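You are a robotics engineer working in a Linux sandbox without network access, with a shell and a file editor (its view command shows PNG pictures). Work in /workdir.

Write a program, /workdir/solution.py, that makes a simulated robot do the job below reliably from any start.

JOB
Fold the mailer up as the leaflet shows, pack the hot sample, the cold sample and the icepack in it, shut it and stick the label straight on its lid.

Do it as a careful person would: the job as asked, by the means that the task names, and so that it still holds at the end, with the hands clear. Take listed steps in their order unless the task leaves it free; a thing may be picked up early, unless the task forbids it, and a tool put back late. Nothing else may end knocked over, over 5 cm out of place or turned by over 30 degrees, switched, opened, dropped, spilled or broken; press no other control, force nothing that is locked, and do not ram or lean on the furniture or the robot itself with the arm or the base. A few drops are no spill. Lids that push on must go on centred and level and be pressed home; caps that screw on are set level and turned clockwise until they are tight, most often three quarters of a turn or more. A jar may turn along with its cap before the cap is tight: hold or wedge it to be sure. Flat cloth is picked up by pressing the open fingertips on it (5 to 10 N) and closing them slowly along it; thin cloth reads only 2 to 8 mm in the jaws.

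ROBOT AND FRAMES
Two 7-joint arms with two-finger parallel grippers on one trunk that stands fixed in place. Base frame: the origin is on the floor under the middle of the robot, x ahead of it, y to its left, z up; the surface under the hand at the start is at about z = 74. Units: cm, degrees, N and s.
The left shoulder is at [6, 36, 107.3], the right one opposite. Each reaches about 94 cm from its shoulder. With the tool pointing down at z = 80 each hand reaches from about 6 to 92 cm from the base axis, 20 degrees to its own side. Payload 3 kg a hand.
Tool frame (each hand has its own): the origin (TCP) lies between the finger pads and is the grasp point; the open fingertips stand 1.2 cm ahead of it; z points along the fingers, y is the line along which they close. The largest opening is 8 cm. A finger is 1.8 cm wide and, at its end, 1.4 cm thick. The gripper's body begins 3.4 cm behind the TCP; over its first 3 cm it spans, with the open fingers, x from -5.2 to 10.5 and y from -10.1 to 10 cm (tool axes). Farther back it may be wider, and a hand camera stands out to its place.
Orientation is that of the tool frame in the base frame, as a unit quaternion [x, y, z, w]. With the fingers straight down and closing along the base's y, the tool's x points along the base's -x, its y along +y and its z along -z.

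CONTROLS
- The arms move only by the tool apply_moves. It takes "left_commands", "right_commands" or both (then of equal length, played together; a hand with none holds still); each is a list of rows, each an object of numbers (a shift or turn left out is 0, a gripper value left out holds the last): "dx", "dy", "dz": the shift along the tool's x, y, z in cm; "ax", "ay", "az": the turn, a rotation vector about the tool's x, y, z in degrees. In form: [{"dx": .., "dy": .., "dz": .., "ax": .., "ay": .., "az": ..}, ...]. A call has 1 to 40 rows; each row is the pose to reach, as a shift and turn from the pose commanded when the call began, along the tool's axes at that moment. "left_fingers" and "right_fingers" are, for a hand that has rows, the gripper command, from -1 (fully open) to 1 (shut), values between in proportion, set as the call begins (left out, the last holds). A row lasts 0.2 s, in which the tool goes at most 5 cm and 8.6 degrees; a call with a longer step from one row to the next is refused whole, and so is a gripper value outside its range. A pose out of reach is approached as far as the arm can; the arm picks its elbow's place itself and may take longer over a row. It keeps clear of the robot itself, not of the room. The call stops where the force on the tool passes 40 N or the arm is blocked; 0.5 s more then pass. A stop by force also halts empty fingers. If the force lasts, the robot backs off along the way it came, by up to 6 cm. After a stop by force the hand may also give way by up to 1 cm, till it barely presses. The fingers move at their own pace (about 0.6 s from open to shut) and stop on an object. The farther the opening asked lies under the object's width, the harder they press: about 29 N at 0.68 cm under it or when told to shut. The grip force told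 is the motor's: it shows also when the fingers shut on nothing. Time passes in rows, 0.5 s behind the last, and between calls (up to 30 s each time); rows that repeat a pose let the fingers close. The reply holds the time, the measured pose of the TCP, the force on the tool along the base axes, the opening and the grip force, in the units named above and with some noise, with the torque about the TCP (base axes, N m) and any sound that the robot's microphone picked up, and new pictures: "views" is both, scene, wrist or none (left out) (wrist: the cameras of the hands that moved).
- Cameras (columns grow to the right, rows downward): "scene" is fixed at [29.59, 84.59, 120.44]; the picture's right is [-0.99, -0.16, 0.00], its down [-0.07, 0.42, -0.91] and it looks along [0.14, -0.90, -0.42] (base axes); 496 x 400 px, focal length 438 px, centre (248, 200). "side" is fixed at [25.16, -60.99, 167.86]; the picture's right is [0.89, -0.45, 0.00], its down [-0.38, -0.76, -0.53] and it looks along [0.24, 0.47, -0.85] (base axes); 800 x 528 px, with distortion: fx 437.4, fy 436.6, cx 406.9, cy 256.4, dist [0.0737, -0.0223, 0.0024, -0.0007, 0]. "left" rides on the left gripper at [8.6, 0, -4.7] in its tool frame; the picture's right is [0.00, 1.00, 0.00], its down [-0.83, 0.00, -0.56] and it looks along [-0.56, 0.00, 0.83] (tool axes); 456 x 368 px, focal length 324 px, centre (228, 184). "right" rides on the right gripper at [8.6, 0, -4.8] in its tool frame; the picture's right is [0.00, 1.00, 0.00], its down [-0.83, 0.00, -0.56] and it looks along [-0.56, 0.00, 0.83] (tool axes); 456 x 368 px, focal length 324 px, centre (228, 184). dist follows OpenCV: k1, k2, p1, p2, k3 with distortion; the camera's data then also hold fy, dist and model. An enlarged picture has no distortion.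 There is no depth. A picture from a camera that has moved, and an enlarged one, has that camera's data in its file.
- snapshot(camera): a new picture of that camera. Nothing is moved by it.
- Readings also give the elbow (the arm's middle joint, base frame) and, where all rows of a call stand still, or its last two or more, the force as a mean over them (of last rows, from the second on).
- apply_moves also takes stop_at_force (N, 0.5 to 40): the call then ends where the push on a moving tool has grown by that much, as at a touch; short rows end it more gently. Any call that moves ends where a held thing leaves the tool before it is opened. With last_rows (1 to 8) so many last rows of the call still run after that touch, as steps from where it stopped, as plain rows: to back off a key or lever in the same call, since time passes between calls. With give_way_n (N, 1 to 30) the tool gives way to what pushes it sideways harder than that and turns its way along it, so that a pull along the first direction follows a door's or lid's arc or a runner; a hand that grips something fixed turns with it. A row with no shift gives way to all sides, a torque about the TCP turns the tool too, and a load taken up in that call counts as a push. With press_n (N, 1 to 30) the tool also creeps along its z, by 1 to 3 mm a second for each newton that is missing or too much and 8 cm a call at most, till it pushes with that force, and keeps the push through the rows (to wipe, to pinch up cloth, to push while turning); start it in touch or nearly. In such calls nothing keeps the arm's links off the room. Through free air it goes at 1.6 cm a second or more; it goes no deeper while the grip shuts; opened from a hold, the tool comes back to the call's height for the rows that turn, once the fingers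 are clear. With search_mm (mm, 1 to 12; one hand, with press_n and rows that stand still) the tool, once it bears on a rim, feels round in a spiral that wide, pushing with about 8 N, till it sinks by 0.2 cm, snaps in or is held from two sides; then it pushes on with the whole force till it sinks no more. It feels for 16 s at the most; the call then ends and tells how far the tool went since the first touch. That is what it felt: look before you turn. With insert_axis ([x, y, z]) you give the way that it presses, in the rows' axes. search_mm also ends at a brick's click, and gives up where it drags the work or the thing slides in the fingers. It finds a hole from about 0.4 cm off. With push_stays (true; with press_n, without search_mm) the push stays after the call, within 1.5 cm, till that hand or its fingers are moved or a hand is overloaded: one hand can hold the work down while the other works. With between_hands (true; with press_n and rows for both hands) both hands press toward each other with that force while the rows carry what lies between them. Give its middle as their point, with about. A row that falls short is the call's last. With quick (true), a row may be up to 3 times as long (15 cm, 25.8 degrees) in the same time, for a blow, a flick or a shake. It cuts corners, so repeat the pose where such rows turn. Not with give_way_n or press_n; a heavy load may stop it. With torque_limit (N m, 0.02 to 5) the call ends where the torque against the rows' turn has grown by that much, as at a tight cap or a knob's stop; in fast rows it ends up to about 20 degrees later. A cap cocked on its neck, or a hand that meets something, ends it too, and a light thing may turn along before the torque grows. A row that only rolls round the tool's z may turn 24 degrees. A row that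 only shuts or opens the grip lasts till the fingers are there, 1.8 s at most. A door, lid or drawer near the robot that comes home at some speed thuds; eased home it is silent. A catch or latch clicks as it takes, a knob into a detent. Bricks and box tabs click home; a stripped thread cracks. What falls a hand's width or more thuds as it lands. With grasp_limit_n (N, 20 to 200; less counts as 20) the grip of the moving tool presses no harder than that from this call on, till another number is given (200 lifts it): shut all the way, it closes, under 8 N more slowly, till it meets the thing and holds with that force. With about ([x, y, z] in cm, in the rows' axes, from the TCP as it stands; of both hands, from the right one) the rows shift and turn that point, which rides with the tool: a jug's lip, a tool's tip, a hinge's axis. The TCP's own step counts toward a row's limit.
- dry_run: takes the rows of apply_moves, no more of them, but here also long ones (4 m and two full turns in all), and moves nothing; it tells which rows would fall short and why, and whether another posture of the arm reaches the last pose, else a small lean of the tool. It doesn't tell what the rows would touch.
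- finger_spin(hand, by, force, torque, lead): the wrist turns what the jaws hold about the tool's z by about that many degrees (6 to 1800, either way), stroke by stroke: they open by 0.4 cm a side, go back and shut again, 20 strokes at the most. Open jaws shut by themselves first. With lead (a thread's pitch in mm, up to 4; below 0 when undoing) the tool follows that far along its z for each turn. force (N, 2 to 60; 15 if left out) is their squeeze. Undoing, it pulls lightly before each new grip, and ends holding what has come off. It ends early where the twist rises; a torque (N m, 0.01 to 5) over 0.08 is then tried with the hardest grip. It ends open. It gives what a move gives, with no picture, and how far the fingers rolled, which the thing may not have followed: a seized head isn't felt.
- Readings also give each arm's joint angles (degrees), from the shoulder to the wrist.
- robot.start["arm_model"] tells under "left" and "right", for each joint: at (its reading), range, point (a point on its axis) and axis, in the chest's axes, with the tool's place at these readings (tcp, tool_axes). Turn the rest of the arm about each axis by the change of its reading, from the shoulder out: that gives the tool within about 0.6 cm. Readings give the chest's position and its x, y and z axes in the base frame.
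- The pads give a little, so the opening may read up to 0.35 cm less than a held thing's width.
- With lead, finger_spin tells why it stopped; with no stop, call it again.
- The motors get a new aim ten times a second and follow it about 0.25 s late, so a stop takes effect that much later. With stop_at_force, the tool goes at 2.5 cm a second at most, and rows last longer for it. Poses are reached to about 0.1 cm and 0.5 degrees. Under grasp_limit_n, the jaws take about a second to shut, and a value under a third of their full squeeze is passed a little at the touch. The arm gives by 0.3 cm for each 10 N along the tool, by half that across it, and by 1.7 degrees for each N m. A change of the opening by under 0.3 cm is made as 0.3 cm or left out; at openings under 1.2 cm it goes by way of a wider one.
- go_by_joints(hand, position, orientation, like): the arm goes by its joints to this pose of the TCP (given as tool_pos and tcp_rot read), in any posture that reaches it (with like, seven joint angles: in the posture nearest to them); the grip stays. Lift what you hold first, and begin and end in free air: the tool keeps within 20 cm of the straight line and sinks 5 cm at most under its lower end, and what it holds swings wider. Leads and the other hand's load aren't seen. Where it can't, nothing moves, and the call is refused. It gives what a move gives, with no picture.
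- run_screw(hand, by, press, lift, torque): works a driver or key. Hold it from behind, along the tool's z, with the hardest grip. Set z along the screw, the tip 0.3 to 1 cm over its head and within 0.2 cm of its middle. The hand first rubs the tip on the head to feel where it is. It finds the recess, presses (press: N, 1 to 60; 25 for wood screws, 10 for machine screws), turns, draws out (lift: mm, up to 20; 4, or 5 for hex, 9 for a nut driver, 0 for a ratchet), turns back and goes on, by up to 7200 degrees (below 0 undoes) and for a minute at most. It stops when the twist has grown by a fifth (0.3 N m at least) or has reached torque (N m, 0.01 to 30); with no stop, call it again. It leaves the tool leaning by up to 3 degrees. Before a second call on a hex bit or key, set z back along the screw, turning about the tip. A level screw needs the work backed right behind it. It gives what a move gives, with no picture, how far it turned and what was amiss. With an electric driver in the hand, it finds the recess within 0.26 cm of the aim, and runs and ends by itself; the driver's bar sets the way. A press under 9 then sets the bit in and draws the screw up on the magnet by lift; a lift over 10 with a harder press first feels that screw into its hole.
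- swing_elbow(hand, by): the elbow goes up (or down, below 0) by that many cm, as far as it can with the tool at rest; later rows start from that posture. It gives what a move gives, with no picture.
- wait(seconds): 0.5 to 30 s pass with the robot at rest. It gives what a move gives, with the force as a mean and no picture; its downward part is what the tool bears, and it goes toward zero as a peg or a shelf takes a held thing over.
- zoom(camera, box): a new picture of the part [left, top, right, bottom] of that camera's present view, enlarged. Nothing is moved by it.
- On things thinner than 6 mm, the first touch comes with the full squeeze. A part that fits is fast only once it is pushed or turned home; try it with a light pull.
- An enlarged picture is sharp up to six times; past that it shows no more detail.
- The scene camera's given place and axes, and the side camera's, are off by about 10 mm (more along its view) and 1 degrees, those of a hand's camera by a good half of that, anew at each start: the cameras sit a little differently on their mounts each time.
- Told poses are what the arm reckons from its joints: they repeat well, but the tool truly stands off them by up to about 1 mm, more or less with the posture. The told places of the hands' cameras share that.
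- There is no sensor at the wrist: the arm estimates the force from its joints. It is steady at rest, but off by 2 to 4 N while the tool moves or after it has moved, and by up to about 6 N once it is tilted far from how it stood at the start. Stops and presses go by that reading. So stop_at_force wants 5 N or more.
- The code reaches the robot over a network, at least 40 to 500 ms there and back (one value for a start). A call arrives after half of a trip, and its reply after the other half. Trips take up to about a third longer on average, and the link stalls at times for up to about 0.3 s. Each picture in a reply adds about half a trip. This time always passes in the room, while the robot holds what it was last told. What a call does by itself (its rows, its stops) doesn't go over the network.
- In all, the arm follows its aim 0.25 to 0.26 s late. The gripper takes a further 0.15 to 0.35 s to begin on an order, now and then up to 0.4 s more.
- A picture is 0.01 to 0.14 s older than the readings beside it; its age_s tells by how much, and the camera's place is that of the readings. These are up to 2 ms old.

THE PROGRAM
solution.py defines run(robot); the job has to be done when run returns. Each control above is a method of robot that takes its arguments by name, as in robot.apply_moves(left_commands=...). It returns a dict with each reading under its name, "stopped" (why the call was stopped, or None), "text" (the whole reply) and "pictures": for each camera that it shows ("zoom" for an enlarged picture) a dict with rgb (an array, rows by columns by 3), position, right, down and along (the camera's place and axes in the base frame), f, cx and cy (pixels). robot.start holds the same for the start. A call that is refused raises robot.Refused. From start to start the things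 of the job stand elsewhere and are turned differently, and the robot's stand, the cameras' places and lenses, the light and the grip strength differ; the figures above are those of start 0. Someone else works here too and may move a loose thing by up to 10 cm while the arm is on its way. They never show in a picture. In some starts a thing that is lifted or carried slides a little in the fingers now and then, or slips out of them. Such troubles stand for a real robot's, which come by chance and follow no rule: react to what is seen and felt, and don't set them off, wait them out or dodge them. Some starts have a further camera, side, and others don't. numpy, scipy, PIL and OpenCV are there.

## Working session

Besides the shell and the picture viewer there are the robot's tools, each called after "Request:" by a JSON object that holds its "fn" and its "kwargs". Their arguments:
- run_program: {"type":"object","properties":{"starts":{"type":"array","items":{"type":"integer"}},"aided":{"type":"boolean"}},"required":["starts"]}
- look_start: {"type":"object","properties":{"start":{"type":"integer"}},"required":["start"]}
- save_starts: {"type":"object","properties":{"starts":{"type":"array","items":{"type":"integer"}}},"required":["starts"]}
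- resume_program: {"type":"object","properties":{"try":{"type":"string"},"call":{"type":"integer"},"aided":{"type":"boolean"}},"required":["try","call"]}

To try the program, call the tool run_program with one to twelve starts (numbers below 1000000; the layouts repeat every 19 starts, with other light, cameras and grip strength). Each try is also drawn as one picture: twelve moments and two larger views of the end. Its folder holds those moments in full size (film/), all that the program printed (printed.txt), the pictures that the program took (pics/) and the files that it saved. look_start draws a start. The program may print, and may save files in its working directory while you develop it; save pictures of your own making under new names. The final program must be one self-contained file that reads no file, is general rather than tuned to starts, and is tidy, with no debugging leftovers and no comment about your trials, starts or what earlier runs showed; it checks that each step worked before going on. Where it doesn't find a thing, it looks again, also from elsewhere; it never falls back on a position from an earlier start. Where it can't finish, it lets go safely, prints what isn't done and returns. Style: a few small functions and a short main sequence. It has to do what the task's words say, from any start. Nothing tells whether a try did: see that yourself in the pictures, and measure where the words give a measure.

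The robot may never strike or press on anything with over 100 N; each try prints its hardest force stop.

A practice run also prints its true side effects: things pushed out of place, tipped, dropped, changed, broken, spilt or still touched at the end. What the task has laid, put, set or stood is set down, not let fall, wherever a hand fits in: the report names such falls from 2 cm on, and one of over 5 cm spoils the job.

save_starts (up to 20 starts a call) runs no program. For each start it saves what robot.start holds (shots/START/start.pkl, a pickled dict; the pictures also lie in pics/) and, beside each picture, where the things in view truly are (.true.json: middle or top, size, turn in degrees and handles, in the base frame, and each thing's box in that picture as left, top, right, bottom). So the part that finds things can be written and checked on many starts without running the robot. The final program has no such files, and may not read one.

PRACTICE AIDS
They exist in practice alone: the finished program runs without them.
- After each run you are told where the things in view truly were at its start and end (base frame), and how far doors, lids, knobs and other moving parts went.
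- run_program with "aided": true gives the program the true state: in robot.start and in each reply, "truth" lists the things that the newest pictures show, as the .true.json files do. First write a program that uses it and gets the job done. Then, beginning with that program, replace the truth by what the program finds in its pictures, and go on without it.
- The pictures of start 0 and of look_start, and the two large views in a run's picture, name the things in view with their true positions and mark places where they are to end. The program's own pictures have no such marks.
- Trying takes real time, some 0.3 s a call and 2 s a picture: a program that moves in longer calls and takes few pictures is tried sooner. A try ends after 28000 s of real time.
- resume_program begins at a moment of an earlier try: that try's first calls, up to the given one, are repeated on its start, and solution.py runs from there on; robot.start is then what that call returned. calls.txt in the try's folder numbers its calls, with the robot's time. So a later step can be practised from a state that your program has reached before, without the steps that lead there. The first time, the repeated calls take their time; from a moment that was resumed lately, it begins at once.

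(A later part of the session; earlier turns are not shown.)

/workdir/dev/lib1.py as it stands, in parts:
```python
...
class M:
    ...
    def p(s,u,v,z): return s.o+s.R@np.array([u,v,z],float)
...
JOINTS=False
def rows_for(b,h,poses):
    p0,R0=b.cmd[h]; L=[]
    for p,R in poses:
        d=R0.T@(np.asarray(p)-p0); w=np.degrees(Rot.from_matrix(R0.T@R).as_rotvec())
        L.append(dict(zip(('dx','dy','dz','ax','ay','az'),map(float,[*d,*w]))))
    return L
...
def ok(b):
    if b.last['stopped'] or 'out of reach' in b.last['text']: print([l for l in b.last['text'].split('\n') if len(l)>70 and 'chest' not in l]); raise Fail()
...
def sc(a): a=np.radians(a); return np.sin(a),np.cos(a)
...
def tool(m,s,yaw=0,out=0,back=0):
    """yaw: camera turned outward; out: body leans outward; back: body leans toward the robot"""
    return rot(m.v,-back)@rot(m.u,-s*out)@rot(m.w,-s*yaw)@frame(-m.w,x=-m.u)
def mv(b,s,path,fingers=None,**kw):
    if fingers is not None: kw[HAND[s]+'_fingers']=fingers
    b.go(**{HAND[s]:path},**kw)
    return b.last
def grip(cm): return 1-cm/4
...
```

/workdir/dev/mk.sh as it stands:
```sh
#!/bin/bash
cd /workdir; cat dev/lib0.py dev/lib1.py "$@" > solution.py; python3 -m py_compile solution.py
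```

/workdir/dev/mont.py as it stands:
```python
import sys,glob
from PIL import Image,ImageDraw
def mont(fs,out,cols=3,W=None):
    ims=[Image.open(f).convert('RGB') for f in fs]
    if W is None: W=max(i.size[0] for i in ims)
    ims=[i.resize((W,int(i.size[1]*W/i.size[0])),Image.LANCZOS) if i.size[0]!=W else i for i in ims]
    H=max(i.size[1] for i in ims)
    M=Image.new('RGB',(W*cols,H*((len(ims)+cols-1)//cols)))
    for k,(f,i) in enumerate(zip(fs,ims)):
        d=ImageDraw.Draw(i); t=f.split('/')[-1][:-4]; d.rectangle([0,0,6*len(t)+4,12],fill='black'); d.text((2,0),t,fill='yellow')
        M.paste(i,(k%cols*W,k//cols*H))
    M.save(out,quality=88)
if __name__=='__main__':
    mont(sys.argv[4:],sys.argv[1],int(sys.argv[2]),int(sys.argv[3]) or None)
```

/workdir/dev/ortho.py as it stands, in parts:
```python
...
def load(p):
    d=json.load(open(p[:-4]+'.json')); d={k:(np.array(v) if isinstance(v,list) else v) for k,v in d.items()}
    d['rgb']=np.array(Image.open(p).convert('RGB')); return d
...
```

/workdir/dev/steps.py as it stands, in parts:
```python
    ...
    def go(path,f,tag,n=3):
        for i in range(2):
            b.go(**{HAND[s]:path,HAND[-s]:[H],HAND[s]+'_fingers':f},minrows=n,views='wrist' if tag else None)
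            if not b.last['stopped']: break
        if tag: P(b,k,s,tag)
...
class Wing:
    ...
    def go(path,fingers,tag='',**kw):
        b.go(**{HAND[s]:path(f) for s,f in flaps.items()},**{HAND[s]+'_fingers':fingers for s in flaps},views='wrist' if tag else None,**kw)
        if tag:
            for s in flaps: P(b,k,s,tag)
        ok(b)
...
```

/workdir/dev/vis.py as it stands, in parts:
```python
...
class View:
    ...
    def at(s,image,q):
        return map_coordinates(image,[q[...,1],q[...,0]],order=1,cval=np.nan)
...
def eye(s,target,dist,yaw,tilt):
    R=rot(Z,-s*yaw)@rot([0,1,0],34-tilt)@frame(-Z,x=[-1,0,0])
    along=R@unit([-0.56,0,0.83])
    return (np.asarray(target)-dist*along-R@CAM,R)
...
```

Request:
{"fn": "resume_program", "kwargs": {"try": "086_start16", "call": 168, "aided": true}}

```text
start 16: the program ran to its end; ended at 378 s after 6 calls; force stops 0; side effects: none; picture: runs/087_start16/film.png
truly, at the start (base frame, cm): mailer middle [38.5, -7.3, 74.1], turned -88.0 degrees; hot sample middle [56.5, 29.9, 75.2], turned 12.0 degrees; mailer inside top [38.9, -7.3, 74.3], turned -88.0 degrees; cold sample middle [54.6, 37.1, 75.2], turned 15.0 degrees; icepack middle [52.7, 44.4, 75.2], turned 18.0 degrees; label middle [46.2, -41.2, 81.5], turned -115.0 degrees; sample box leaflet middle [80.9, -15.8, 87.3], turned -105.0 degrees; sample tray middle [54.6, 37.1, 74.4], turned 15.0 degrees; mailer tuck flap middle [65.0, -6.6, 74.1], turned to -0.0 degrees (shut 90.0, open 0.0); mailer right lid wing middle [56.8, -18.4, 74.1], turned to 0.0 degrees (shut 90.0, open 0.0); mailer lid middle [56.4, -6.8, 74.1], turned to -0.0 degrees (shut 90.0, open 0.0); mailer right back ear middle [47.8, -19.7, 74.1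], turned to 0.0 degrees (shut 90.0, open 0.0); mailer left inner wall middle [38.0, 13.1, 74.1], turned to 0.0 degrees (shut 90.0, open 0.0); mailer back wall middle [47.6, -7.1, 74.1], turned to -0.0 degrees (shut 90.0, open 0.0); mailer left wall top middle [38.1, 9.7, 74.1], turned to 0.0 degrees (shut 90.0, open 0.0); mailer left back ear middle [47.1, 5.5, 74.1], turned to 0.0 degrees (shut 90.0, open 0.0)
truly, at the end (base frame, cm): label middle [46.2, -41.2, 81.5], turned -115.0 degrees; mailer left wall top middle [46.1, 9.9, 80.5], turned to 83.0 degrees (shut 90.0, open 0.0); mailer right wall top middle [46.3, -10.1, 80.5], turned to 83.1 degrees (shut 90.0, open 0.0); mailer right outer wall middle [46.4, -10.4, 77.3], turned to 89.6 degrees (shut 90.0, open 0.0); mailer left outer wall middle [46.1, 10.3, 77.3], turned to 89.6 degrees (shut 90.0, open 0.0); mailer right inner wall middle [46.3, -9.7, 77.4], turned to 96.2 degrees (shut 90.0, open 0.0); mailer left inner wall middle [46.1, 9.5, 77.4], turned to 96.3 degrees (shut 90.0, open 0.0); mailer right lid wing middle [46.4, -8.8, 77.9], turned to 101.6 degrees (shut 90.0, open 0.0); mailer left lid wing middle [46.2, 8.6, 77.9], turned to 101.5 degrees (shut 90.0, open 0.0); mailer lid middle [46.3, -0.1, 80.2], turned to 91.1 degrees (shut 90.0, open 0.0); mailer tuck flap middle [40.6, -0.2, 77.2], turned to 88.5 degrees (shut 90.0, open 0.0); mailer front wall middle [40.3, -0.2, 77.3], turned to 89.2 degrees (shut 90.0, open 0.0); mailer back wall middle [52.1, 0.0, 77.3], turned to 91.2 degrees (shut 90.0, open 0.0); sample tray middle [54.6, 37.1, 74.4], turned 15.0 degrees; label feeder middle [49.2, -42.6, 77.7], turned -115.0 degrees; sample box leaflet middle [80.9, -15.8, 87.3], turned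 -105.0 degrees
truly, parts that move: mailer tuck flap turns from 90 (shut) to 0 (open) degrees: -0 at the start, -0 to 115.2 on the way, 88.5 at the end; mailer right lid wing turns from 90 (shut) to 0 (open) degrees: 0 at the start, 0 to 172 on the way, 101.6 at the end; mailer lid turns from 90 (shut) to 0 (open) degrees: -0 at the start, -19.5 to 91.1 on the way, 91.1 at the end; mailer right back ear turns from 90 (shut) to 0 (open) degrees: 0 at the start, 0 to 0 on the way, 0 at the end; mailer left inner wall turns from 90 (shut) to 0 (open) degrees: 0 at the start, 0 to 96.3 on the way, 96.3 at the end; mailer back wall turns from 90 (shut) to 0 (open) degrees: -0 at the start, -0 to 91.2 on the way, 91.2 at the end; mailer left wall top turns from 90 (shut) to 0 (open) degrees: 0 at the start, 0 to 83 on the way, 83 at the end; mailer left back ear turns from 90 (shut) to 0 (open) degrees: 0 at the start, 0 to 0 on the way, 0 at the end
6.4, -10.4, 77.3], 'moves': 'turns', 'axis': [-1.0, -0.01, 0.0], 'pivot': [46.4, -10.4, 74.1], 'now': 89.6, 'shut_open': [90.0, 0.0]}
mailer left outer wall {'name': 'mailer left outer wall', 'centre': [46.1, 10.3, 77.3], 'moves': 'turns', 'axis': [1.0, 0.01, 0.0], 'pivot': [46.1, 10.2, 74.1], 'now': 89.6, 'shut_open': [90.0, 0.0]}
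mailer right inner wall {'name': 'mailer right inner wall', 'centre': [46.3, -9.7, 77.4], 'handles': [[46.3, -9.7, 75.1]], 'moves': 'turns', 'axis': [-1.0, -0.01, 0.0], 'pivot': [46.3, -9.8, 80.5], 'now': 96.2, 'shut_open': [90.0, 0.0]}
mailer left inner wall {'name': 'mailer left inner wall', 'centre': [46.1, 9.5, 77.4], 'handles': [[46.1, 9.5, 75.1]], 'moves': 'turns', 'axis': [1.0, 0.01, 0.0], 'pivot': [46.1, 9.6, 80.5], 'now': 96.3, 'shut_open': [90.0, 0.0]}
mailer right lid wing {'name': 'mailer right lid wing', 'centre': [46.4, -8.8, 77.9], 'handles': [[45.3, -8.4, 75.7]], 'moves': 'turns', 'axis': [1.0, 0.01, 0.04], 'pivot': [46.5, -9.3, 80.2], 'now': 101.6, 'shut_open': [90.0, 0.0]}
mailer left lid wing {'name': 'mailer left lid wing', 'centre': [46.2, 8.6, 77.9], 'handles': [[45.1, 8.2, 75.7]], 'moves': 'turns', 'axis': [-1.0, -0.01, -0.04], 'pivot': [46.3, 9.1, 80.2], 'now': 101.5, 'shut_open': [90.0, 0.0]}
mailer lid {'name': 'mailer lid', 'centre': [46.3, -0.1, 80.2], 'moves': 'turns', 'axis': [0.01, -1.0, 0.0], 'pivot': [52.0, 0.0, 80.4], 'now': 91.1, 'shut_open': [90.0, 0.0]}
mailer tuck flap {'name': 'mailer tuck flap', 'centre': [40.6, -0.2, 77.2], 'handles': [[40.6, -0.2, 75.2]], 'moves': 'turns', 'axis': [0.01, -1.0, 0.0], 'pivot': [40.6, -0.2, 80.0], 'now': 88.5, 'shut_open': [90.0, 0.0]}
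mailer front wall {'name': 'mailer front wall', 'centre': [40.3, -0.2, 77.3], 'moves': 'turns', 'axis': [-0.01, 1.0, 0.0], 'pivot': [40.3, -0.2, 74.1], 'now': 89.2, 'shut_open': [90.0, 0.0]}
mailer back wall {'name': 'mailer back wall', 'centre': [52.1, 0.0, 77.3], 'moves': 'turns', 'axis': [0.01, -1.0, 0.0], 'pivot': [52.1, 0.0, 74.1], 'now': 91.2, 'shut_open': [90.0, 0.0]}
sample tray {'name': 'sample tray', 'centre': [54.6, 37.1, 74.4], 'size': [15.0, 24.0, 0.9], 'yaw': 15.0, 'tilt': 0, 'foot_top_z': [74.0, 74.9]}
label feeder {'name': 'label feeder', 'centre': [49.2, -42.6, 77.7], 'size': [12.0, 11.8, 7.5], 'yaw': -115.0, 'tilt': 0, 'foot_top_z': [74.0, 81.5]}
sample box leaflet {'name': 'sample box leaflet', 'centre': [80.9, -15.8, 87.3], 'size': [42.0, 19.3, 26.5], 'yaw': -105.0, 'tilt': 0, 'foot_top_z': [74.0, 100.5]}
```

```bash
cd /workdir; cut -c1-330 runs/087_start16/printed.txt | head -12; ls runs/087_start16/pics shots/16/pics; cat shots/16/pics/*side.true.json | python3 -c "
import json,sys
d=json.load(sys.stdin)
for t in (d if isinstance(d,list) else d.get('things',d)):
    if 'mailer ' not in t['name'] or 'inside' in t['name']: print(t)"
```

```text
resumed /workdir/runs/086_start16/state.pkl
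span [np.float64(6.4941197053709665), np.float64(6.003248293196626), np.float64(5.388081320555733), np.float64(4.7911453017285695), np.float64(4.198506085257864)]
open tip [-3.55  6.26  8.81] F [0.2 1.8 1.1] Fo [-2.1  1.5 -2. ] 5.48 (array([0. , 0. , 0.1]), -90.0, 0) Lwing=101.5 Lwt=83.0 lid=70.2 Rwing=101.6 Rwt=83.1 tuck=103.1  [34, 19, -11, 147, 114, 63, -2]
open tip [-4.33  6.23  8.7 ] F [ 1.1  2.2 -1.3] Fo [-1.4  1.2 -0.9] 7.0 (array([-0.4,  0. ,  0.1]), -89.0, 0) B=91.2 Lwing=101.5 Lwt=83.0 lid=73.1 Rwing=101.6 Rwt=83.1 tuck=102.1  [34, 19, -11, 147, 111, 62, 5]
pressed tip [-4.64  6.22  6.8 ] F [1.3 2.2 4.5] Fo [-2.5  0.4  0.6] 7.0 (array([-0.4,  0. ,  0.1]), -89.0, 0) Lwing=101.5 Lwt=83.0 lid=91.1 Rwing=101.6 Rwt=83.1 tuck=88.5  [33, 23, -11, 145, 110, 64, 8]
off tip [-2.86 16.31 11.77] F [1.1 0.1 0.5] Fo [-2.8  0.  -1.7] 7.0 (array([-0.4,  0. ,  0.1]), -89.0, 0) B=91.2 Lwing=101.5 Lwt=83.0 lid=91.1 Rwing=101.6 Rwt=83.1 tuck=88.5  [24, 13, -19, 149, 89, 69, 20]
[shut] t=None None B=91 F=89 Liw=96 Lwing=102 Low=90 Lwt=83 lid=91 Riw=96 Rwing=102 Row=90 Rwt=83 tuck=88 | flat: 
label {'name': 'label', 'centre': [46.2, -41.2, 81.5], 'size': [6.0, 10.0, 0.0], 'yaw': -115.0, 'tilt': 0, 'foot_top_z': [81.4, 81.6]}
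mailer right wall top {'name': 'mailer right wall top', 'centre': [46.3, -10.1, 80.5], 'moves': 'turns', 'axis': [-1.0, -0.01, 0.0], 'pivot': [46.4, -10.5, 80.4], 'now': 83.1, 'shut_open': [90.0, 0.0]}
mailer left wall top {'name': 'mailer left wall top', 'centre': [46.1, 9.9, 80.5], 'moves': 'turns', 'axis': [1.0, 0.01, 0.0], 'pivot': [46.1, 10.3, 80.4], 'now': 83.0, 'shut_open': [90.0, 0.0]}
mailer right outer wall {'name': 'mailer right outer wall', 'centre': [46.4, -10.4, 77.3], 'moves': 'turns', 'axis': [-1.0, -0.01, 0.0], 'pivot': [46.4, -10.4, 74.1], 'now': 89.6, 'shut_open': [90.0, 0.0]}
mailer left outer wall {'name': 'mailer left outer wall', 'centre': [46.1, 10.3, 77.3], 'moves': 'turns', 'axis': [1.0, 0.01, 0.0], 'pivot': [46.1, 10.2, 74.1], 'now': 89.6, 'shut_open': [90.0, 0.0]}
runs/087_start16/pics:
217_left.json
217_left.png
217_right.json
217_right.png
218_left.json
218_left.png
218_right.json
218_right.png
219_left.json
219_left.png
219_right.json
219_right.png
220_left.json
220_left.png
220_right.json
220_right.png
221_left.json
221_left.png
221_right.json
221_right.png
222_side.json
222_side.png
223_scene.json
223_scene.png

shots/16/pics:
000_left.json
000_left.png
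000_left.true.json
000_right.json
000_right.png
000_right.true.json
000_scene.json
000_scene.png
000_scene.true.json
000_side.json
000_side.png
000_side.true.json
{'name': 'mailer', 'centre': [38.5, -7.3, 74.1], 'size': [20.6, 11.8, 0.3], 'yaw': -88.0, 'tilt': 0, 'foot_top_z': [74.0, 74.3], 'box': [280, 227, 400, 306]}
{'name': 'hot sample', 'centre': [56.5, 29.9, 75.2], 'size': [8.2, 4.0, 1.7], 'yaw': 12.0, 'tilt': 0, 'foot_top_z': [74.4, 76.1], 'box': [445, 399, 480, 454]}
{'name': 'mailer inside', 'top': [38.9, -7.3, 74.3], 'size': [16.2, 9.1], 'yaw': -88.0}
{'name': 'cold sample', 'centre': [54.6, 37.1, 75.2], 'size': [8.2, 4.0, 1.7], 'yaw': 15.0, 'tilt': 0, 'foot_top_z': [74.4, 76.1], 'box': [493, 412, 527, 469]}
{'name': 'icepack', 'centre': [52.7, 44.4, 75.2], 'size': [8.2, 4.4, 1.7], 'yaw': 18.0, 'tilt': 0, 'foot_top_z': [74.4, 76.1], 'box': [541, 426, 576, 487]}
{'name': 'label', 'centre': [46.2, -41.2, 81.5], 'size': [6.0, 10.0, 0.0], 'yaw': -115.0, 'tilt': 0, 'foot_top_z': [81.4, 81.6], 'box': [174, 181, 209, 206]}
{'name': 'sample box leaflet', 'centre': [80.9, -15.8, 87.3], 'size': [42.0, 19.3, 26.5], 'yaw': -105.0, 'tilt': 0, 'foot_top_z': [74.0, 100.5], 'box': [-20, 251, 264, 537]}
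{'name': 'sample tray', 'centre': [54.6, 37.1, 74.4], 'size': [15.0, 24.0, 0.9], 'yaw': 15.0, 'tilt': 0, 'foot_top_z': [74.0, 74.9], 'box': [422, 382, 594, 516]}
```

View /workdir/runs/087_start16/film.png

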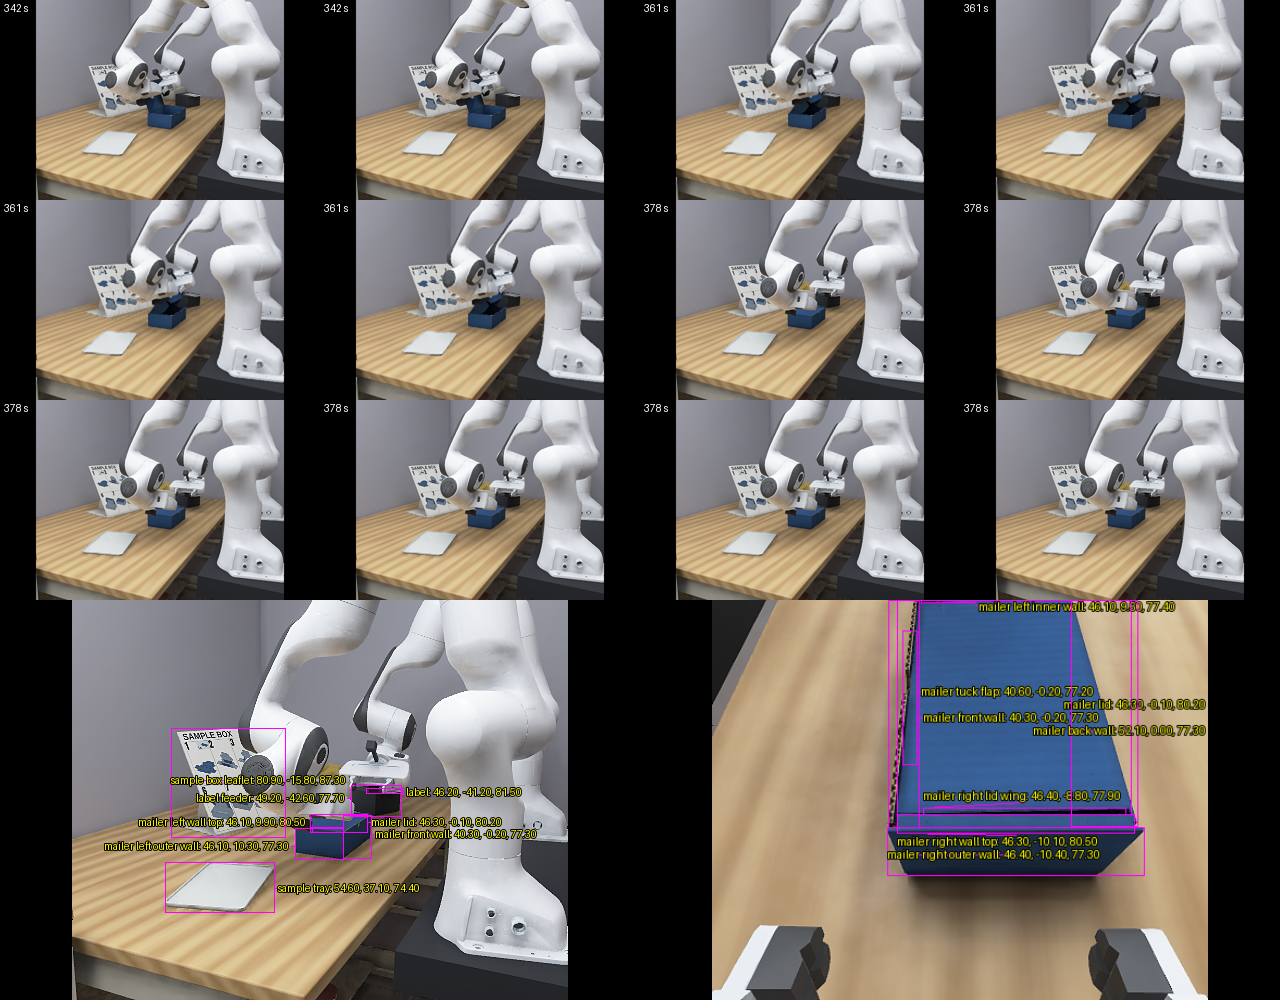

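```bash
cd /workdir; grep -l "zoom" runs/*/calls.txt | head; ls runs/00[1-4]*/pics | head -60; ls *.png *.jpg /tmp/*.png /tmp/*.jpg 2>/dev/null | head -40
```

```text
runs/002_start0/calls.txt
runs/003_start0/calls.txt
runs/004_start6/calls.txt
runs/006_start6/calls.txt
runs/059_start16/calls.txt
runs/002_start0/pics:
000_left.json
000_left.png
000_right.json
000_right.png
000_scene.json
000_scene.png
000_side.json
000_side.png
001_zoom.json
001_zoom.png
002_zoom.json
002_zoom.png
003_zoom.json
003_zoom.png
004_zoom.json
004_zoom.png
005_zoom.json
005_zoom.png
006_zoom.json
006_zoom.png

runs/003_start0/pics:
000_left.json
000_left.png
000_right.json
000_right.png
000_scene.json
000_scene.png
000_side.json
000_side.png
002_right.json
002_right.png
003_zoom.json
003_zoom.png
004_zoom.json
004_zoom.png
005_zoom.json
005_zoom.png
006_zoom.json
006_zoom.png
008_zoom.json
008_zoom.png
009_zoom.json
009_zoom.png
010_right.json
010_right.png
010_scene.json
010_scene.png
011_right.json
011_right.png
012_zoom.json
012_zoom.png
013_zoom.json
013_zoom.png
014_zoom.json
014_zoom.png
015_zoom.json
015_zoom.png

/tmp/a.jpg
/tmp/a.png
/tmp/b.png
/tmp/blank.png
/tmp/lay.png
/tmp/m.jpg
/tmp/m_scene0.jpg
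/tmp/m_scene1.jpg
/tmp/m_side0.jpg
/tmp/m_side1.jpg
/tmp/o19.jpg
```

```bash
cd /workdir; python3 dev/mont.py /tmp/m.jpg 3 450 runs/003_start0/pics/00[3-9]_zoom.png runs/003_start0/pics/01[2-4]_zoom.png
```

```text
(no output)
```

View /tmp/m.jpg

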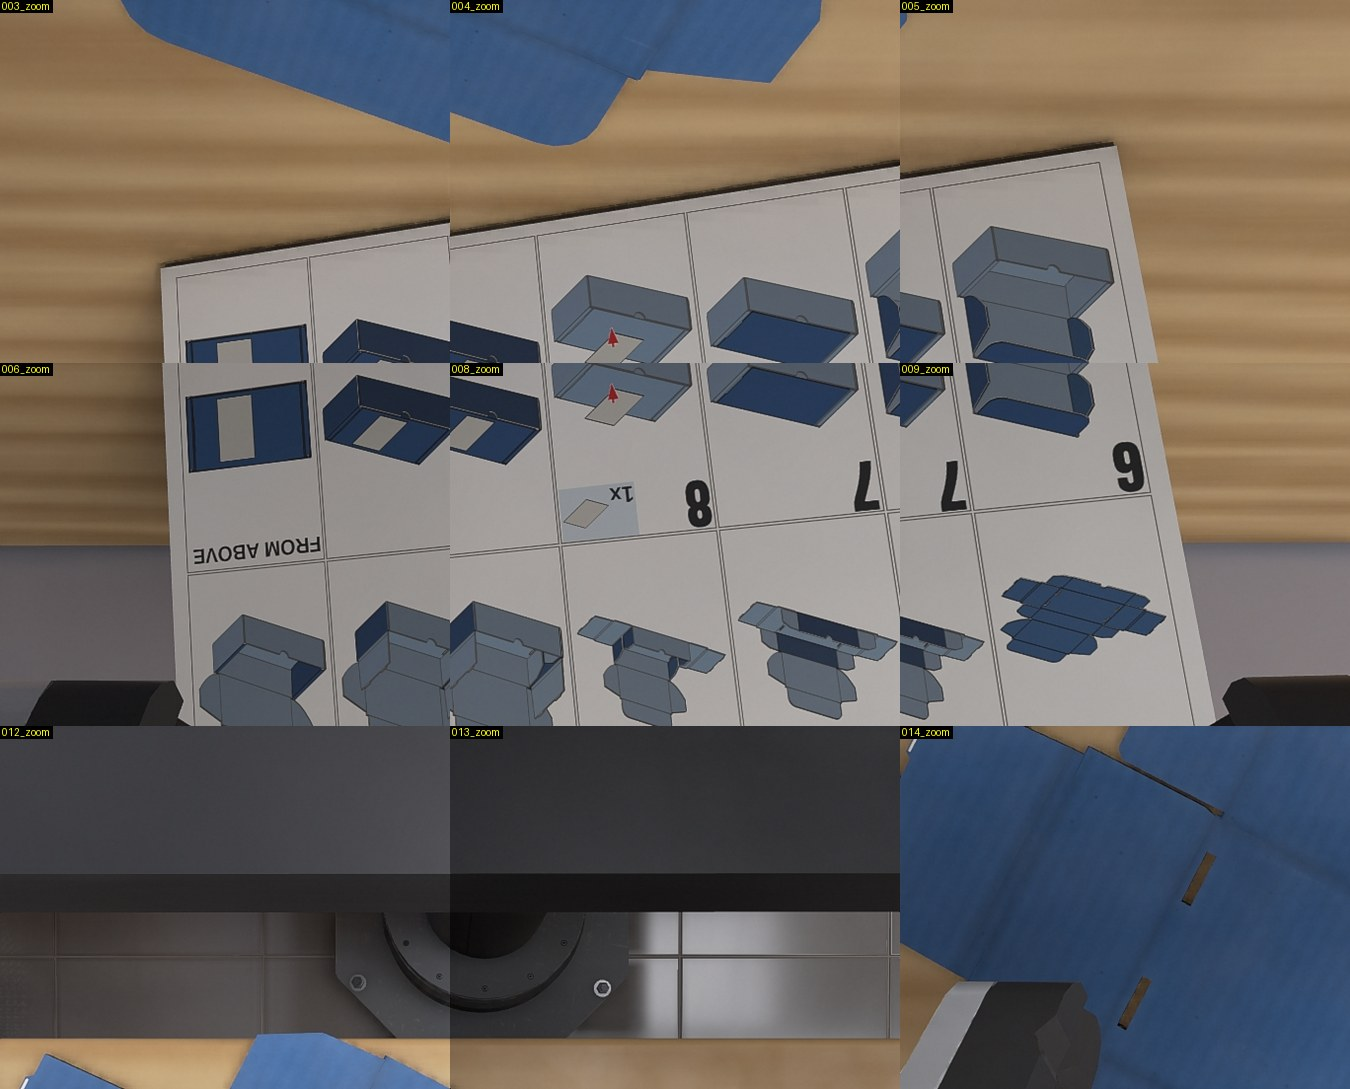

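```bash
cd /workdir; tail -2 runs/087_start16/calls.txt; cat > dev/e71.py <<'E'
HIDE={'Lfe','Lbe','Low','Liw','Rbe','Rfe','Row','Riw','F'}; JOINTS=True
def main(b):
    m=M(*b.S['m'])
    b.go(left=[(m.p(0,24,22),tool(m,1,-60,30)),(m.p(0,27,26),tool(m,1,0))],right=[(m.p(0,-22,22),tool(m,-1,-60,30)),eye(-1,(46,-41,81.5),26,0,5)],views='wrist'); ok(b)
    print(b.last['right_joint angles'],b.last['right_elbow'])
    b.r.zoom(camera='right',box=[128,100,328,260])
    L=M((46.2,-41.2),-25,81.5)
    for lean in (30,60,80):
        R=tool(L,-1,180,0,lean); p=L.p(-5,0,0)-8*R[:,2]
        print(lean,b.r.dry_run(right_commands=rows_for(b,'right',[(p,R)]))['text'])
    b.go(right=[eye(-1,(46,-41,81),22,-70,60)],views='wrist'); ok(b)
    print(b.last['right_joint angles'],b.last['right_elbow'])
    b.r.zoom(camera='right',box=[128,100,328,260])
    for t in b.last['truth']:
        if 'label' in t['name']: print(t)
E
dev/mk.sh dev/vis.py dev/steps.py dev/e71.py; python3 - <<'E'
import json,glob
for k in range(19):
    T={}
    for f in glob.glob(f'/workdir/shots/{k}/pics/*.true.json'):
        d=json.load(open(f))
        for t in (d if isinstance(d,list) else d.get('things',d)): T[t['name']]=t
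    l,f=T.get('label'),T.get('label feeder')
    print(k,l and (l['centre'],l['yaw'],l['tilt']),f and (f['centre'],f['yaw']))
E
```

```text
173 377.9 s snapshot
174 378.1 s snapshot
0 ([46.7, -46.4, 81.5], -66.0, 0) None
1 ([56.6, -38.3, 81.5], -110.0, 0) ([59.8, -39.4, 77.7], -110.0)
2 ([47.0, -46.6, 81.5], -74.0, 0) None
3 ([58.4, -32.2, 81.5], -110.0, 0) None
4 ([46.3, -32.1, 81.5], -100.0, 0) ([49.5, -32.6, 77.7], -100.0)
5 ([58.7, -43.6, 81.5], -121.0, 0) None
6 ([63.1, -39.0, 81.5], -88.0, 0) ([66.4, -38.8, 77.7], -88.0)
7 ([57.3, -32.7, 81.5], -103.0, 0) None
8 ([53.0, -35.6, 81.5], -83.0, 0) None
9 ([48.4, -36.0, 81.5], -92.0, 0) None
10 ([54.8, -34.1, 81.5], -98.0, 0) None
11 ([60.4, -36.9, 81.5], -110.0, 0) None
12 ([58.8, -52.1, 81.5], -65.0, 0) ([61.8, -50.7, 77.7], -65.0)
13 ([62.8, -41.4, 81.5], -98.0, 0) None
14 ([53.4, -43.9, 81.5], -106.0, 0) None
15 ([54.4, -31.8, 81.5], -115.0, 0) None
16 ([46.2, -41.2, 81.5], -115.0, 0) None
17 ([53.2, -39.8, 81.5], -81.0, 0) ([56.4, -39.3, 77.7], -81.0)
18 ([63.4, -36.2, 81.5], -113.0, 0) None
```

Request:
{"fn": "resume_program", "kwargs": {"try": "087_start16", "call": 172, "aided": true}}

```text
start 16: the program ran to its end; ended at 386 s after 7 calls; force stops 0; side effects: none; picture: runs/088_start16/film.png
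truly, at the start (base frame, cm): mailer middle [38.5, -7.3, 74.1], turned -88.0 degrees; hot sample middle [56.5, 29.9, 75.2], turned 12.0 degrees; mailer inside top [38.9, -7.3, 74.3], turned -88.0 degrees; cold sample middle [54.6, 37.1, 75.2], turned 15.0 degrees; icepack middle [52.7, 44.4, 75.2], turned 18.0 degrees; label middle [46.2, -41.2, 81.5], turned -115.0 degrees; sample box leaflet middle [80.9, -15.8, 87.3], turned -105.0 degrees; sample tray middle [54.6, 37.1, 74.4], turned 15.0 degrees; mailer tuck flap middle [65.0, -6.6, 74.1], turned to -0.0 degrees (shut 90.0, open 0.0); mailer right lid wing middle [56.8, -18.4, 74.1], turned to 0.0 degrees (shut 90.0, open 0.0); mailer lid middle [56.4, -6.8, 74.1], turned to -0.0 degrees (shut 90.0, open 0.0); mailer right back ear middle [47.8, -19.7, 74.1], turned to 0.0 degrees (shut 90.0, open 0.0); mailer left inner wall middle [38.0, 13.1, 74.1], turned to 0.0 degrees (shut 90.0, open 0.0); mailer back wall middle [47.6, -7.1, 74.1], turned to -0.0 degrees (shut 90.0, open 0.0); mailer left wall top middle [38.1, 9.7, 74.1], turned to 0.0 degrees (shut 90.0, open 0.0); mailer left back ear middle [47.1, 5.5, 74.1], turned to 0.0 degrees (shut 90.0, open 0.0)
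truly, at the end (base frame, cm): label middle [46.2, -41.2, 81.5], turned -115.0 degrees; label feeder middle [49.2, -42.6, 77.7], turned -115.0 degrees; mailer right wall top middle [46.3, -10.1, 80.5], turned to 83.1 degrees (shut 90.0, open 0.0); mailer left wall top middle [46.1, 9.9, 80.5], turned to 83.0 degrees (shut 90.0, open 0.0); mailer right outer wall middle [46.4, -10.4, 77.3], turned to 89.6 degrees (shut 90.0, open 0.0); mailer right inner wall middle [46.3, -9.7, 77.4], turned to 96.2 degrees (shut 90.0, open 0.0); mailer left outer wall middle [46.1, 10.3, 77.3], turned to 89.6 degrees (shut 90.0, open 0.0); mailer left lid wing middle [46.2, 8.6, 77.9], turned to 101.5 degrees (shut 90.0, open 0.0); sample tray middle [54.6, 37.1, 74.4], turned 15.0 degrees; mailer lid middle [46.3, -0.1, 80.2], turned to 91.1 degrees (shut 90.0, open 0.0); mailer front wall middle [40.3, -0.2, 77.3], turned to 89.2 degrees (shut 90.0, open 0.0); mailer tuck flap middle [40.6, -0.2, 77.2], turned to 88.5 degrees (shut 90.0, open 0.0); mailer back wall middle [52.1, 0.0, 77.3], turned to 91.2 degrees (shut 90.0, open 0.0); sample box leaflet middle [80.9, -15.8, 87.3], turned -105.0 degrees
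truly, parts that move: mailer tuck flap turns from 90 (shut) to 0 (open) degrees: -0 at the start, -0 to 115.2 on the way, 88.5 at the end; mailer right lid wing turns from 90 (shut) to 0 (open) degrees: 0 at the start, 0 to 101.6 on the way, 101.6 at the end; mailer lid turns from 90 (shut) to 0 (open) degrees: -0 at the start, -0 to 91.1 on the way, 91.1 at the end; mailer right back ear turns from 90 (shut) to 0 (open) degrees: 0 at the start, 0 to 0 on the way, 0 at the end; mailer left inner wall turns from 90 (shut) to 0 (open) degrees: 0 at the start, 0 to 96.3 on the way, 96.3 at the end; mailer back wall turns from 90 (shut) to 0 (open) degrees: -0 at the start, -0 to 91.2 on the way, 91.2 at the end; mailer left wall top turns from 90 (shut) to 0 (open) degrees: 0 at the start, 0 to 83 on the way, 83 at the end; mailer left back ear turns from 90 (shut) to 0 (open) degrees: 0 at the start, 0 to 0 on the way, 0 at the end
resumed /workdir/runs/087_start16/state.pkl
[17.0, 4.3, -23.0, 123.8, -1.0, 81.5, -6.3] [16.42, -36.21, 138.22]
30 every row is in reach
60 right hand would fall short: row 1 (row 1: joint 4 at its end (1 is at the shoulder); short by 3.0 cm and 24.0 degrees; no clear posture reaches the last pose from here; it does with the tool turned by [0.0, 12.0, -9.0] degrees about the base axes)
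80 right hand would fall short: row 1 (row 1: the arm would meet the robot's body; short by 1.8 cm and 12.0 degrees; no clear posture reaches the last pose from here; it does with the tool turned by [-6.0, -9.0, -10.0] degrees about the base axes)
[12.3, -12.6, -0.3, 160.3, -45.1, 37.7, 119.5] [7.2, -35.8, 139.9]
{'name': 'label', 'centre': [46.2, -41.2, 81.5], 'size': [6.0, 10.0, 0.0], 'yaw': -115.0, 'tilt': 0, 'foot_top_z': [81.4, 81.6]}
{'name': 'label feeder', 'centre': [49.2, -42.6, 77.7], 'size': [12.0, 11.8, 7.5], 'yaw': -115.0, 'tilt': 0, 'foot_top_z': [74.0, 81.5]}
```

```bash
cd /workdir; ls runs/088_start16/pics | grep png; python3 dev/mont.py /tmp/m.jpg 2 640 $(ls runs/088_start16/pics/*right.png runs/088_start16/pics/*zoom.png | sort | tail -4)
```

```text
222_left.png
222_right.png
223_left.png
223_right.png
224_zoom.png
228_right.png
229_zoom.png
```

View /tmp/m.jpg

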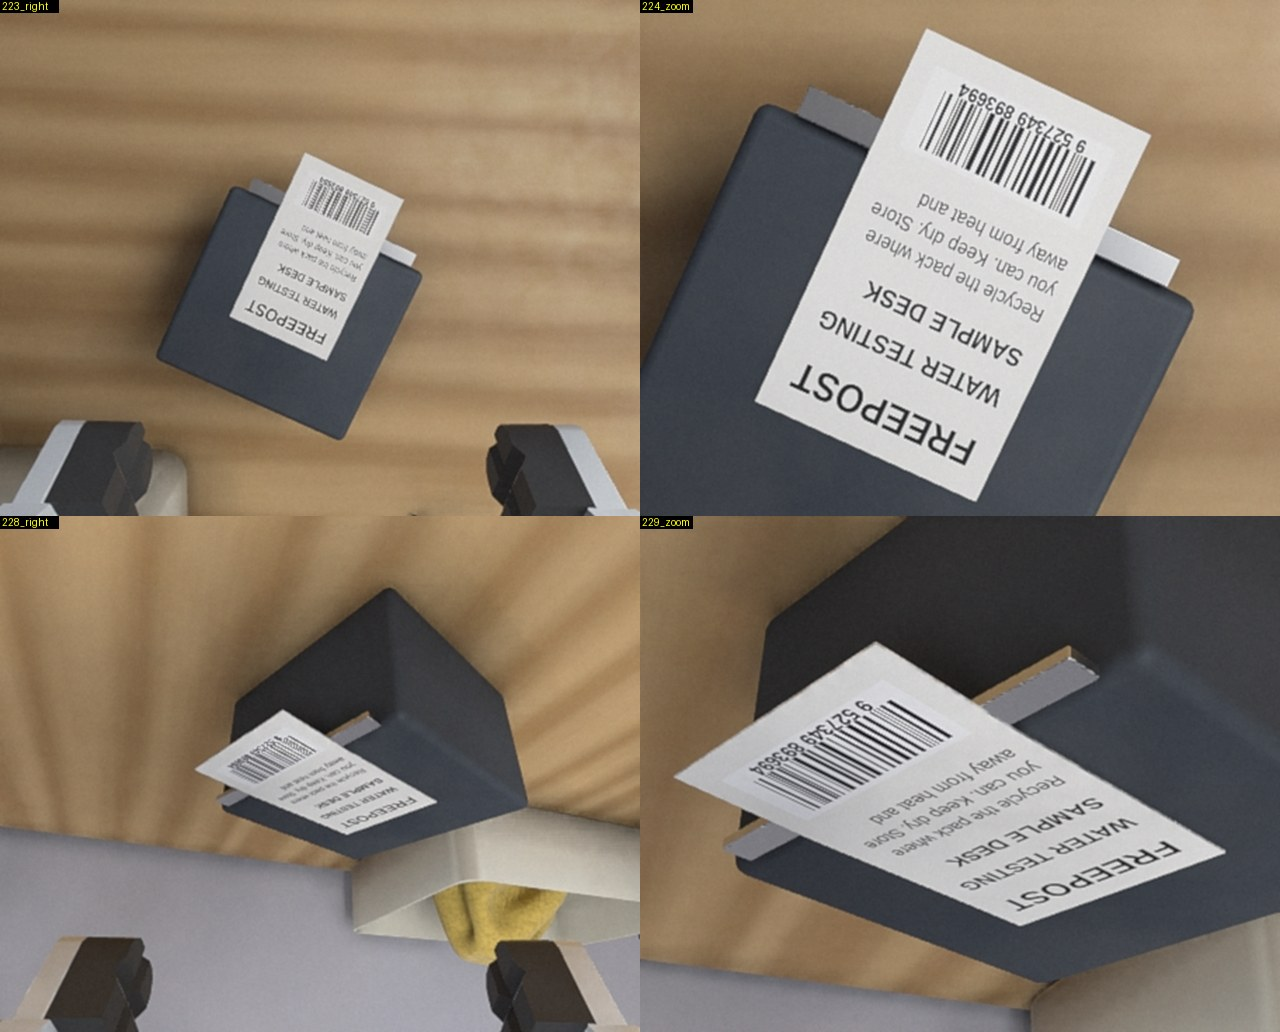

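```bash
cd /workdir; cat runs/088_start16/calls.txt | tail -8; cat >> dev/steps.py <<'E'
def zoom_at(b,cam,P,half=9):
    pic=b.r.start['pictures'].get(cam) if b.r.start.get('pictures') else None
    if cam not in CAMS: CAMS[cam]=b.r.snapshot(camera=cam)['pictures'][cam]
    pic=CAMS[cam]; d=(np.asarray(P)-pic['position'])@np.column_stack([pic[k] for k in('right','down','along')])
    q=pic['f']*d[:2]/d[2]+[pic['cx'],pic['cy']]; h=pic['f']*half/d[2]
    return b.r.zoom(camera=cam,box=[int(q[0]-h),int(q[1]-0.8*h),int(q[0]+h),int(q[1]+0.8*h)])
CAMS={}
def peel(b,L,lean=42,over=2.5,bite=1.5):
    """L: the label's frame, u away from the robot"""
    R=tool(L,-1,90,0,lean); sy=np.sign(R[:,1]@-L.u); be=90-lean
    def pad(phi,w,s=0):
        sn,cs=sc(phi); return at(L.p(-5+over+s-(over+s)*cs,0,(over+s)*sn),R,(0,sy*w/2,1.2-bite))
    def look(t):
        r=zoom_at(b,'scene',L.o+2*Z,11); zoom_at(b,'side',L.o+2*Z,11)
        print(t,b.last['right_opening'],b.last['right_wrist_force'],np.round(b.last['right_joint angles']).tolist(),[(x['centre'],x['yaw'],x['tilt'],x['size']) for x in r['truth']+b.last.get('truth',[]) if x['name']=='label'][:1])
    p,_=pad(-12,4.4)
    mv(b,-1,[(p-5*R[:,2]+4*Z,R),(p-4*R[:,2],R),(p,R)],grip(4.4),views='wrist'); look('under'); ok(b)
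    mv(b,-1,[pad(a,4.4) for a in (0,10,20)],step=0.3,views='wrist'); look('20'); ok(b)
    mv(b,-1,[pad(30,2.8)]*3,grip(2.8)); mv(b,-1,[pad(40,1.3)]*3,grip(1.3),views='wrist'); look('40'); ok(b)
    mv(b,-1,[pad(be,0)]*4,1,views='wrist'); look('shut'); ok(b)
    mv(b,-1,[pad(be,0,4)],step=0.5,views='wrist'); look('4'); ok(b)
    mv(b,-1,[pad(be,0,8)],step=0.5,views='wrist'); look('8'); ok(b)
    mv(b,-1,[pad(be,0,14)],step=1,views='wrist'); look('14'); ok(b)
E
cat > dev/e72.py <<'E'
HIDE={'Lfe','Lbe','Low','Liw','Rbe','Rfe','Row','Riw','F'}; JOINTS=True
def main(b):
    L=M((46.2,-41.2),-25,81.5)
    peel(b,L)
E
dev/mk.sh dev/vis.py dev/steps.py dev/e72.py
```

```text
172 377.6 s apply_moves
173 381.4 s apply_moves
174 381.7 s zoom
175 382.0 s dry_run
176 382.2 s dry_run
177 382.4 s dry_run
178 385.2 s apply_moves
179 385.5 s zoom
```

Request:
{"fn": "resume_program", "kwargs": {"try": "088_start16", "call": 173, "aided": true}}

```text
start 16: the program ran to its end; ended at 402 s after 24 calls; force stops 0; side effects: post label is still touched; picture: runs/089_start16/film.png
truly, at the start (base frame, cm): mailer middle [38.5, -7.3, 74.1], turned -88.0 degrees; hot sample middle [56.5, 29.9, 75.2], turned 12.0 degrees; mailer inside top [38.9, -7.3, 74.3], turned -88.0 degrees; cold sample middle [54.6, 37.1, 75.2], turned 15.0 degrees; icepack middle [52.7, 44.4, 75.2], turned 18.0 degrees; label middle [46.2, -41.2, 81.5], turned -115.0 degrees; sample box leaflet middle [80.9, -15.8, 87.3], turned -105.0 degrees; sample tray middle [54.6, 37.1, 74.4], turned 15.0 degrees; mailer tuck flap middle [65.0, -6.6, 74.1], turned to -0.0 degrees (shut 90.0, open 0.0); mailer right lid wing middle [56.8, -18.4, 74.1], turned to 0.0 degrees (shut 90.0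, open 0.0); mailer lid middle [56.4, -6.8, 74.1], turned to -0.0 degrees (shut 90.0, open 0.0); mailer right back ear middle [47.8, -19.7, 74.1], turned to 0.0 degrees (shut 90.0, open 0.0); mailer left inner wall middle [38.0, 13.1, 74.1], turned to 0.0 degrees (shut 90.0, open 0.0); mailer back wall middle [47.6, -7.1, 74.1], turned to -0.0 degrees (shut 90.0, open 0.0); mailer left wall top middle [38.1, 9.7, 74.1], turned to 0.0 degrees (shut 90.0, open 0.0); mailer left back ear middle [47.1, 5.5, 74.1], turned to 0.0 degrees (shut 90.0, open 0.0)
truly, at the end (base frame, cm): label middle [49.2, -42.6, 89.9], turned -115.0 degrees; label feeder middle [49.2, -42.6, 77.7], turned -115.0 degrees; mailer left wall top middle [46.1, 9.9, 80.5], turned to 83.0 degrees (shut 90.0, open 0.0); mailer left outer wall middle [46.1, 10.3, 77.3], turned to 89.6 degrees (shut 90.0, open 0.0); mailer left lid wing middle [46.2, 8.6, 77.9], turned to 101.5 degrees (shut 90.0, open 0.0); sample tray middle [54.6, 37.1, 74.4], turned 15.0 degrees; mailer lid middle [46.3, -0.1, 80.2], turned to 91.1 degrees (shut 90.0, open 0.0); mailer right wall top middle [46.3, -10.1, 80.5], turned to 83.1 degrees (shut 90.0, open 0.0); mailer right outer wall middle [46.4, -10.4, 77.3], turned to 89.6 degrees (shut 90.0, open 0.0); mailer right inner wall middle [46.3, -9.7, 77.4], turned to 96.2 degrees (shut 90.0, open 0.0); mailer back wall middle [52.1, 0.0, 77.3], turned to 91.2 degrees (shut 90.0, open 0.0); mailer front wall middle [40.3, -0.2, 77.3], turned to 89.2 degrees (shut 90.0, open 0.0); yellow t-shirt middle [74.8, -62.5, 77.6], its own corners (two of the hem, then the upper outer ends) [[71.3, -56.9, 74.6], [72.7, -60.9, 74.6], [69.9, -70.4, 74.9], [84.1, -58.8, 74.5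]], the middle of its top edge [79.4, -70.5, 75.3], 25% lying open; washing basket middle [76.0, -61.8, 77.7], turned -180.0 degrees; sample box leaflet middle [80.9, -15.8, 87.3], turned -105.0 degrees
truly, parts that move: mailer tuck flap turns from 90 (shut) to 0 (open) degrees: -0 at the start, -0 to 115.2 on the way, 88.5 at the end; mailer right lid wing turns from 90 (shut) to 0 (open) degrees: 0 at the start, 0 to 0 on the way, 0 at the end; mailer lid turns from 90 (shut) to 0 (open) degrees: -0 at the start, -0 to 91.1 on the way, 91.1 at the end; mailer right back ear turns from 90 (shut) to 0 (open) degrees: 0 at the start, 0 to 0 on the way, 0 at the end; mailer left inner wall turns from 90 (shut) to 0 (open) degrees: 0 at the start, 0 to 96.3 on the way, 96.3 at the end; mailer back wall turns from 90 (shut) to 0 (open) degrees: -0 at the start, -0 to 91.2 on the way, 91.2 at the end; mailer left wall top turns from 90 (shut) to 0 (open) degrees: 0 at the start, 0 to 83 on the way, 83 at the end; mailer left back ear turns from 90 (shut) to 0 (open) degrees: 0 at the start, 0 to 0 on the way, 0 at the end
resumed /workdir/runs/088_start16/state.pkl
under 4.4 [-1.5, -1.9, -0.5] [18.0, 7.0, -21.0, 157.0, -151.0, 26.0, 82.0] [([46.2, -41.2, 81.5], -115.0, 0, [6.0, 10.0, 0.0])]
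20 4.42 [-3.2, 0.1, -2.5] [17.0, 4.0, -22.0, 158.0, -149.0, 24.0, 78.0] [([46.2, -41.2, 81.9], -115.0, 0, [6.0, 10.0, 0.0])]
40 1.32 [-0.8, -2.0, -0.9] [18.0, 3.0, -22.0, 159.0, -149.0, 25.0, 78.0] [([46.4, -41.3, 82.4], -115.0, 0, [6.0, 10.0, 0.0])]
shut 0.04 [2.1, -4.3, 12.2] [18.0, 3.0, -22.0, 160.0, -148.0, 26.0, 78.0] [([45.5, -40.9, 84.1], -115.0, 52, [6.0, 10.0, 0.0])]
4 0.04 [-0.6, -0.4, -1.4] [16.0, -2.0, -23.0, 159.0, -144.0, 21.0, 70.0] [([47.2, -41.7, 84.0], -115.0, 29, [6.0, 10.0, 0.0])]
8 0.04 [-0.8, -1.2, -1.7] [14.0, -6.0, -24.0, 158.0, -138.0, 18.0, 59.0] [([47.4, -41.8, 85.5], -115.0, 53, [6.0, 10.0, 0.0])]
14 0.04 [0.4, -1.4, -2.6] [8.0, -12.0, -22.0, 157.0, -124.0, 13.0, 41.0] [([49.2, -42.6, 89.9], -115.0, 55, [6.0, 10.0, 0.0])]
```

```bash
cd /workdir; ls runs/089_start16/pics/*zoom.png | wc -l; python3 dev/mont.py /tmp/m.jpg 4 330 $(ls runs/089_start16/pics/*zoom.png | sort | tail -14)  $(ls runs/089_start16/pics/*right.png | sort | tail -2)
```

```text
14
```

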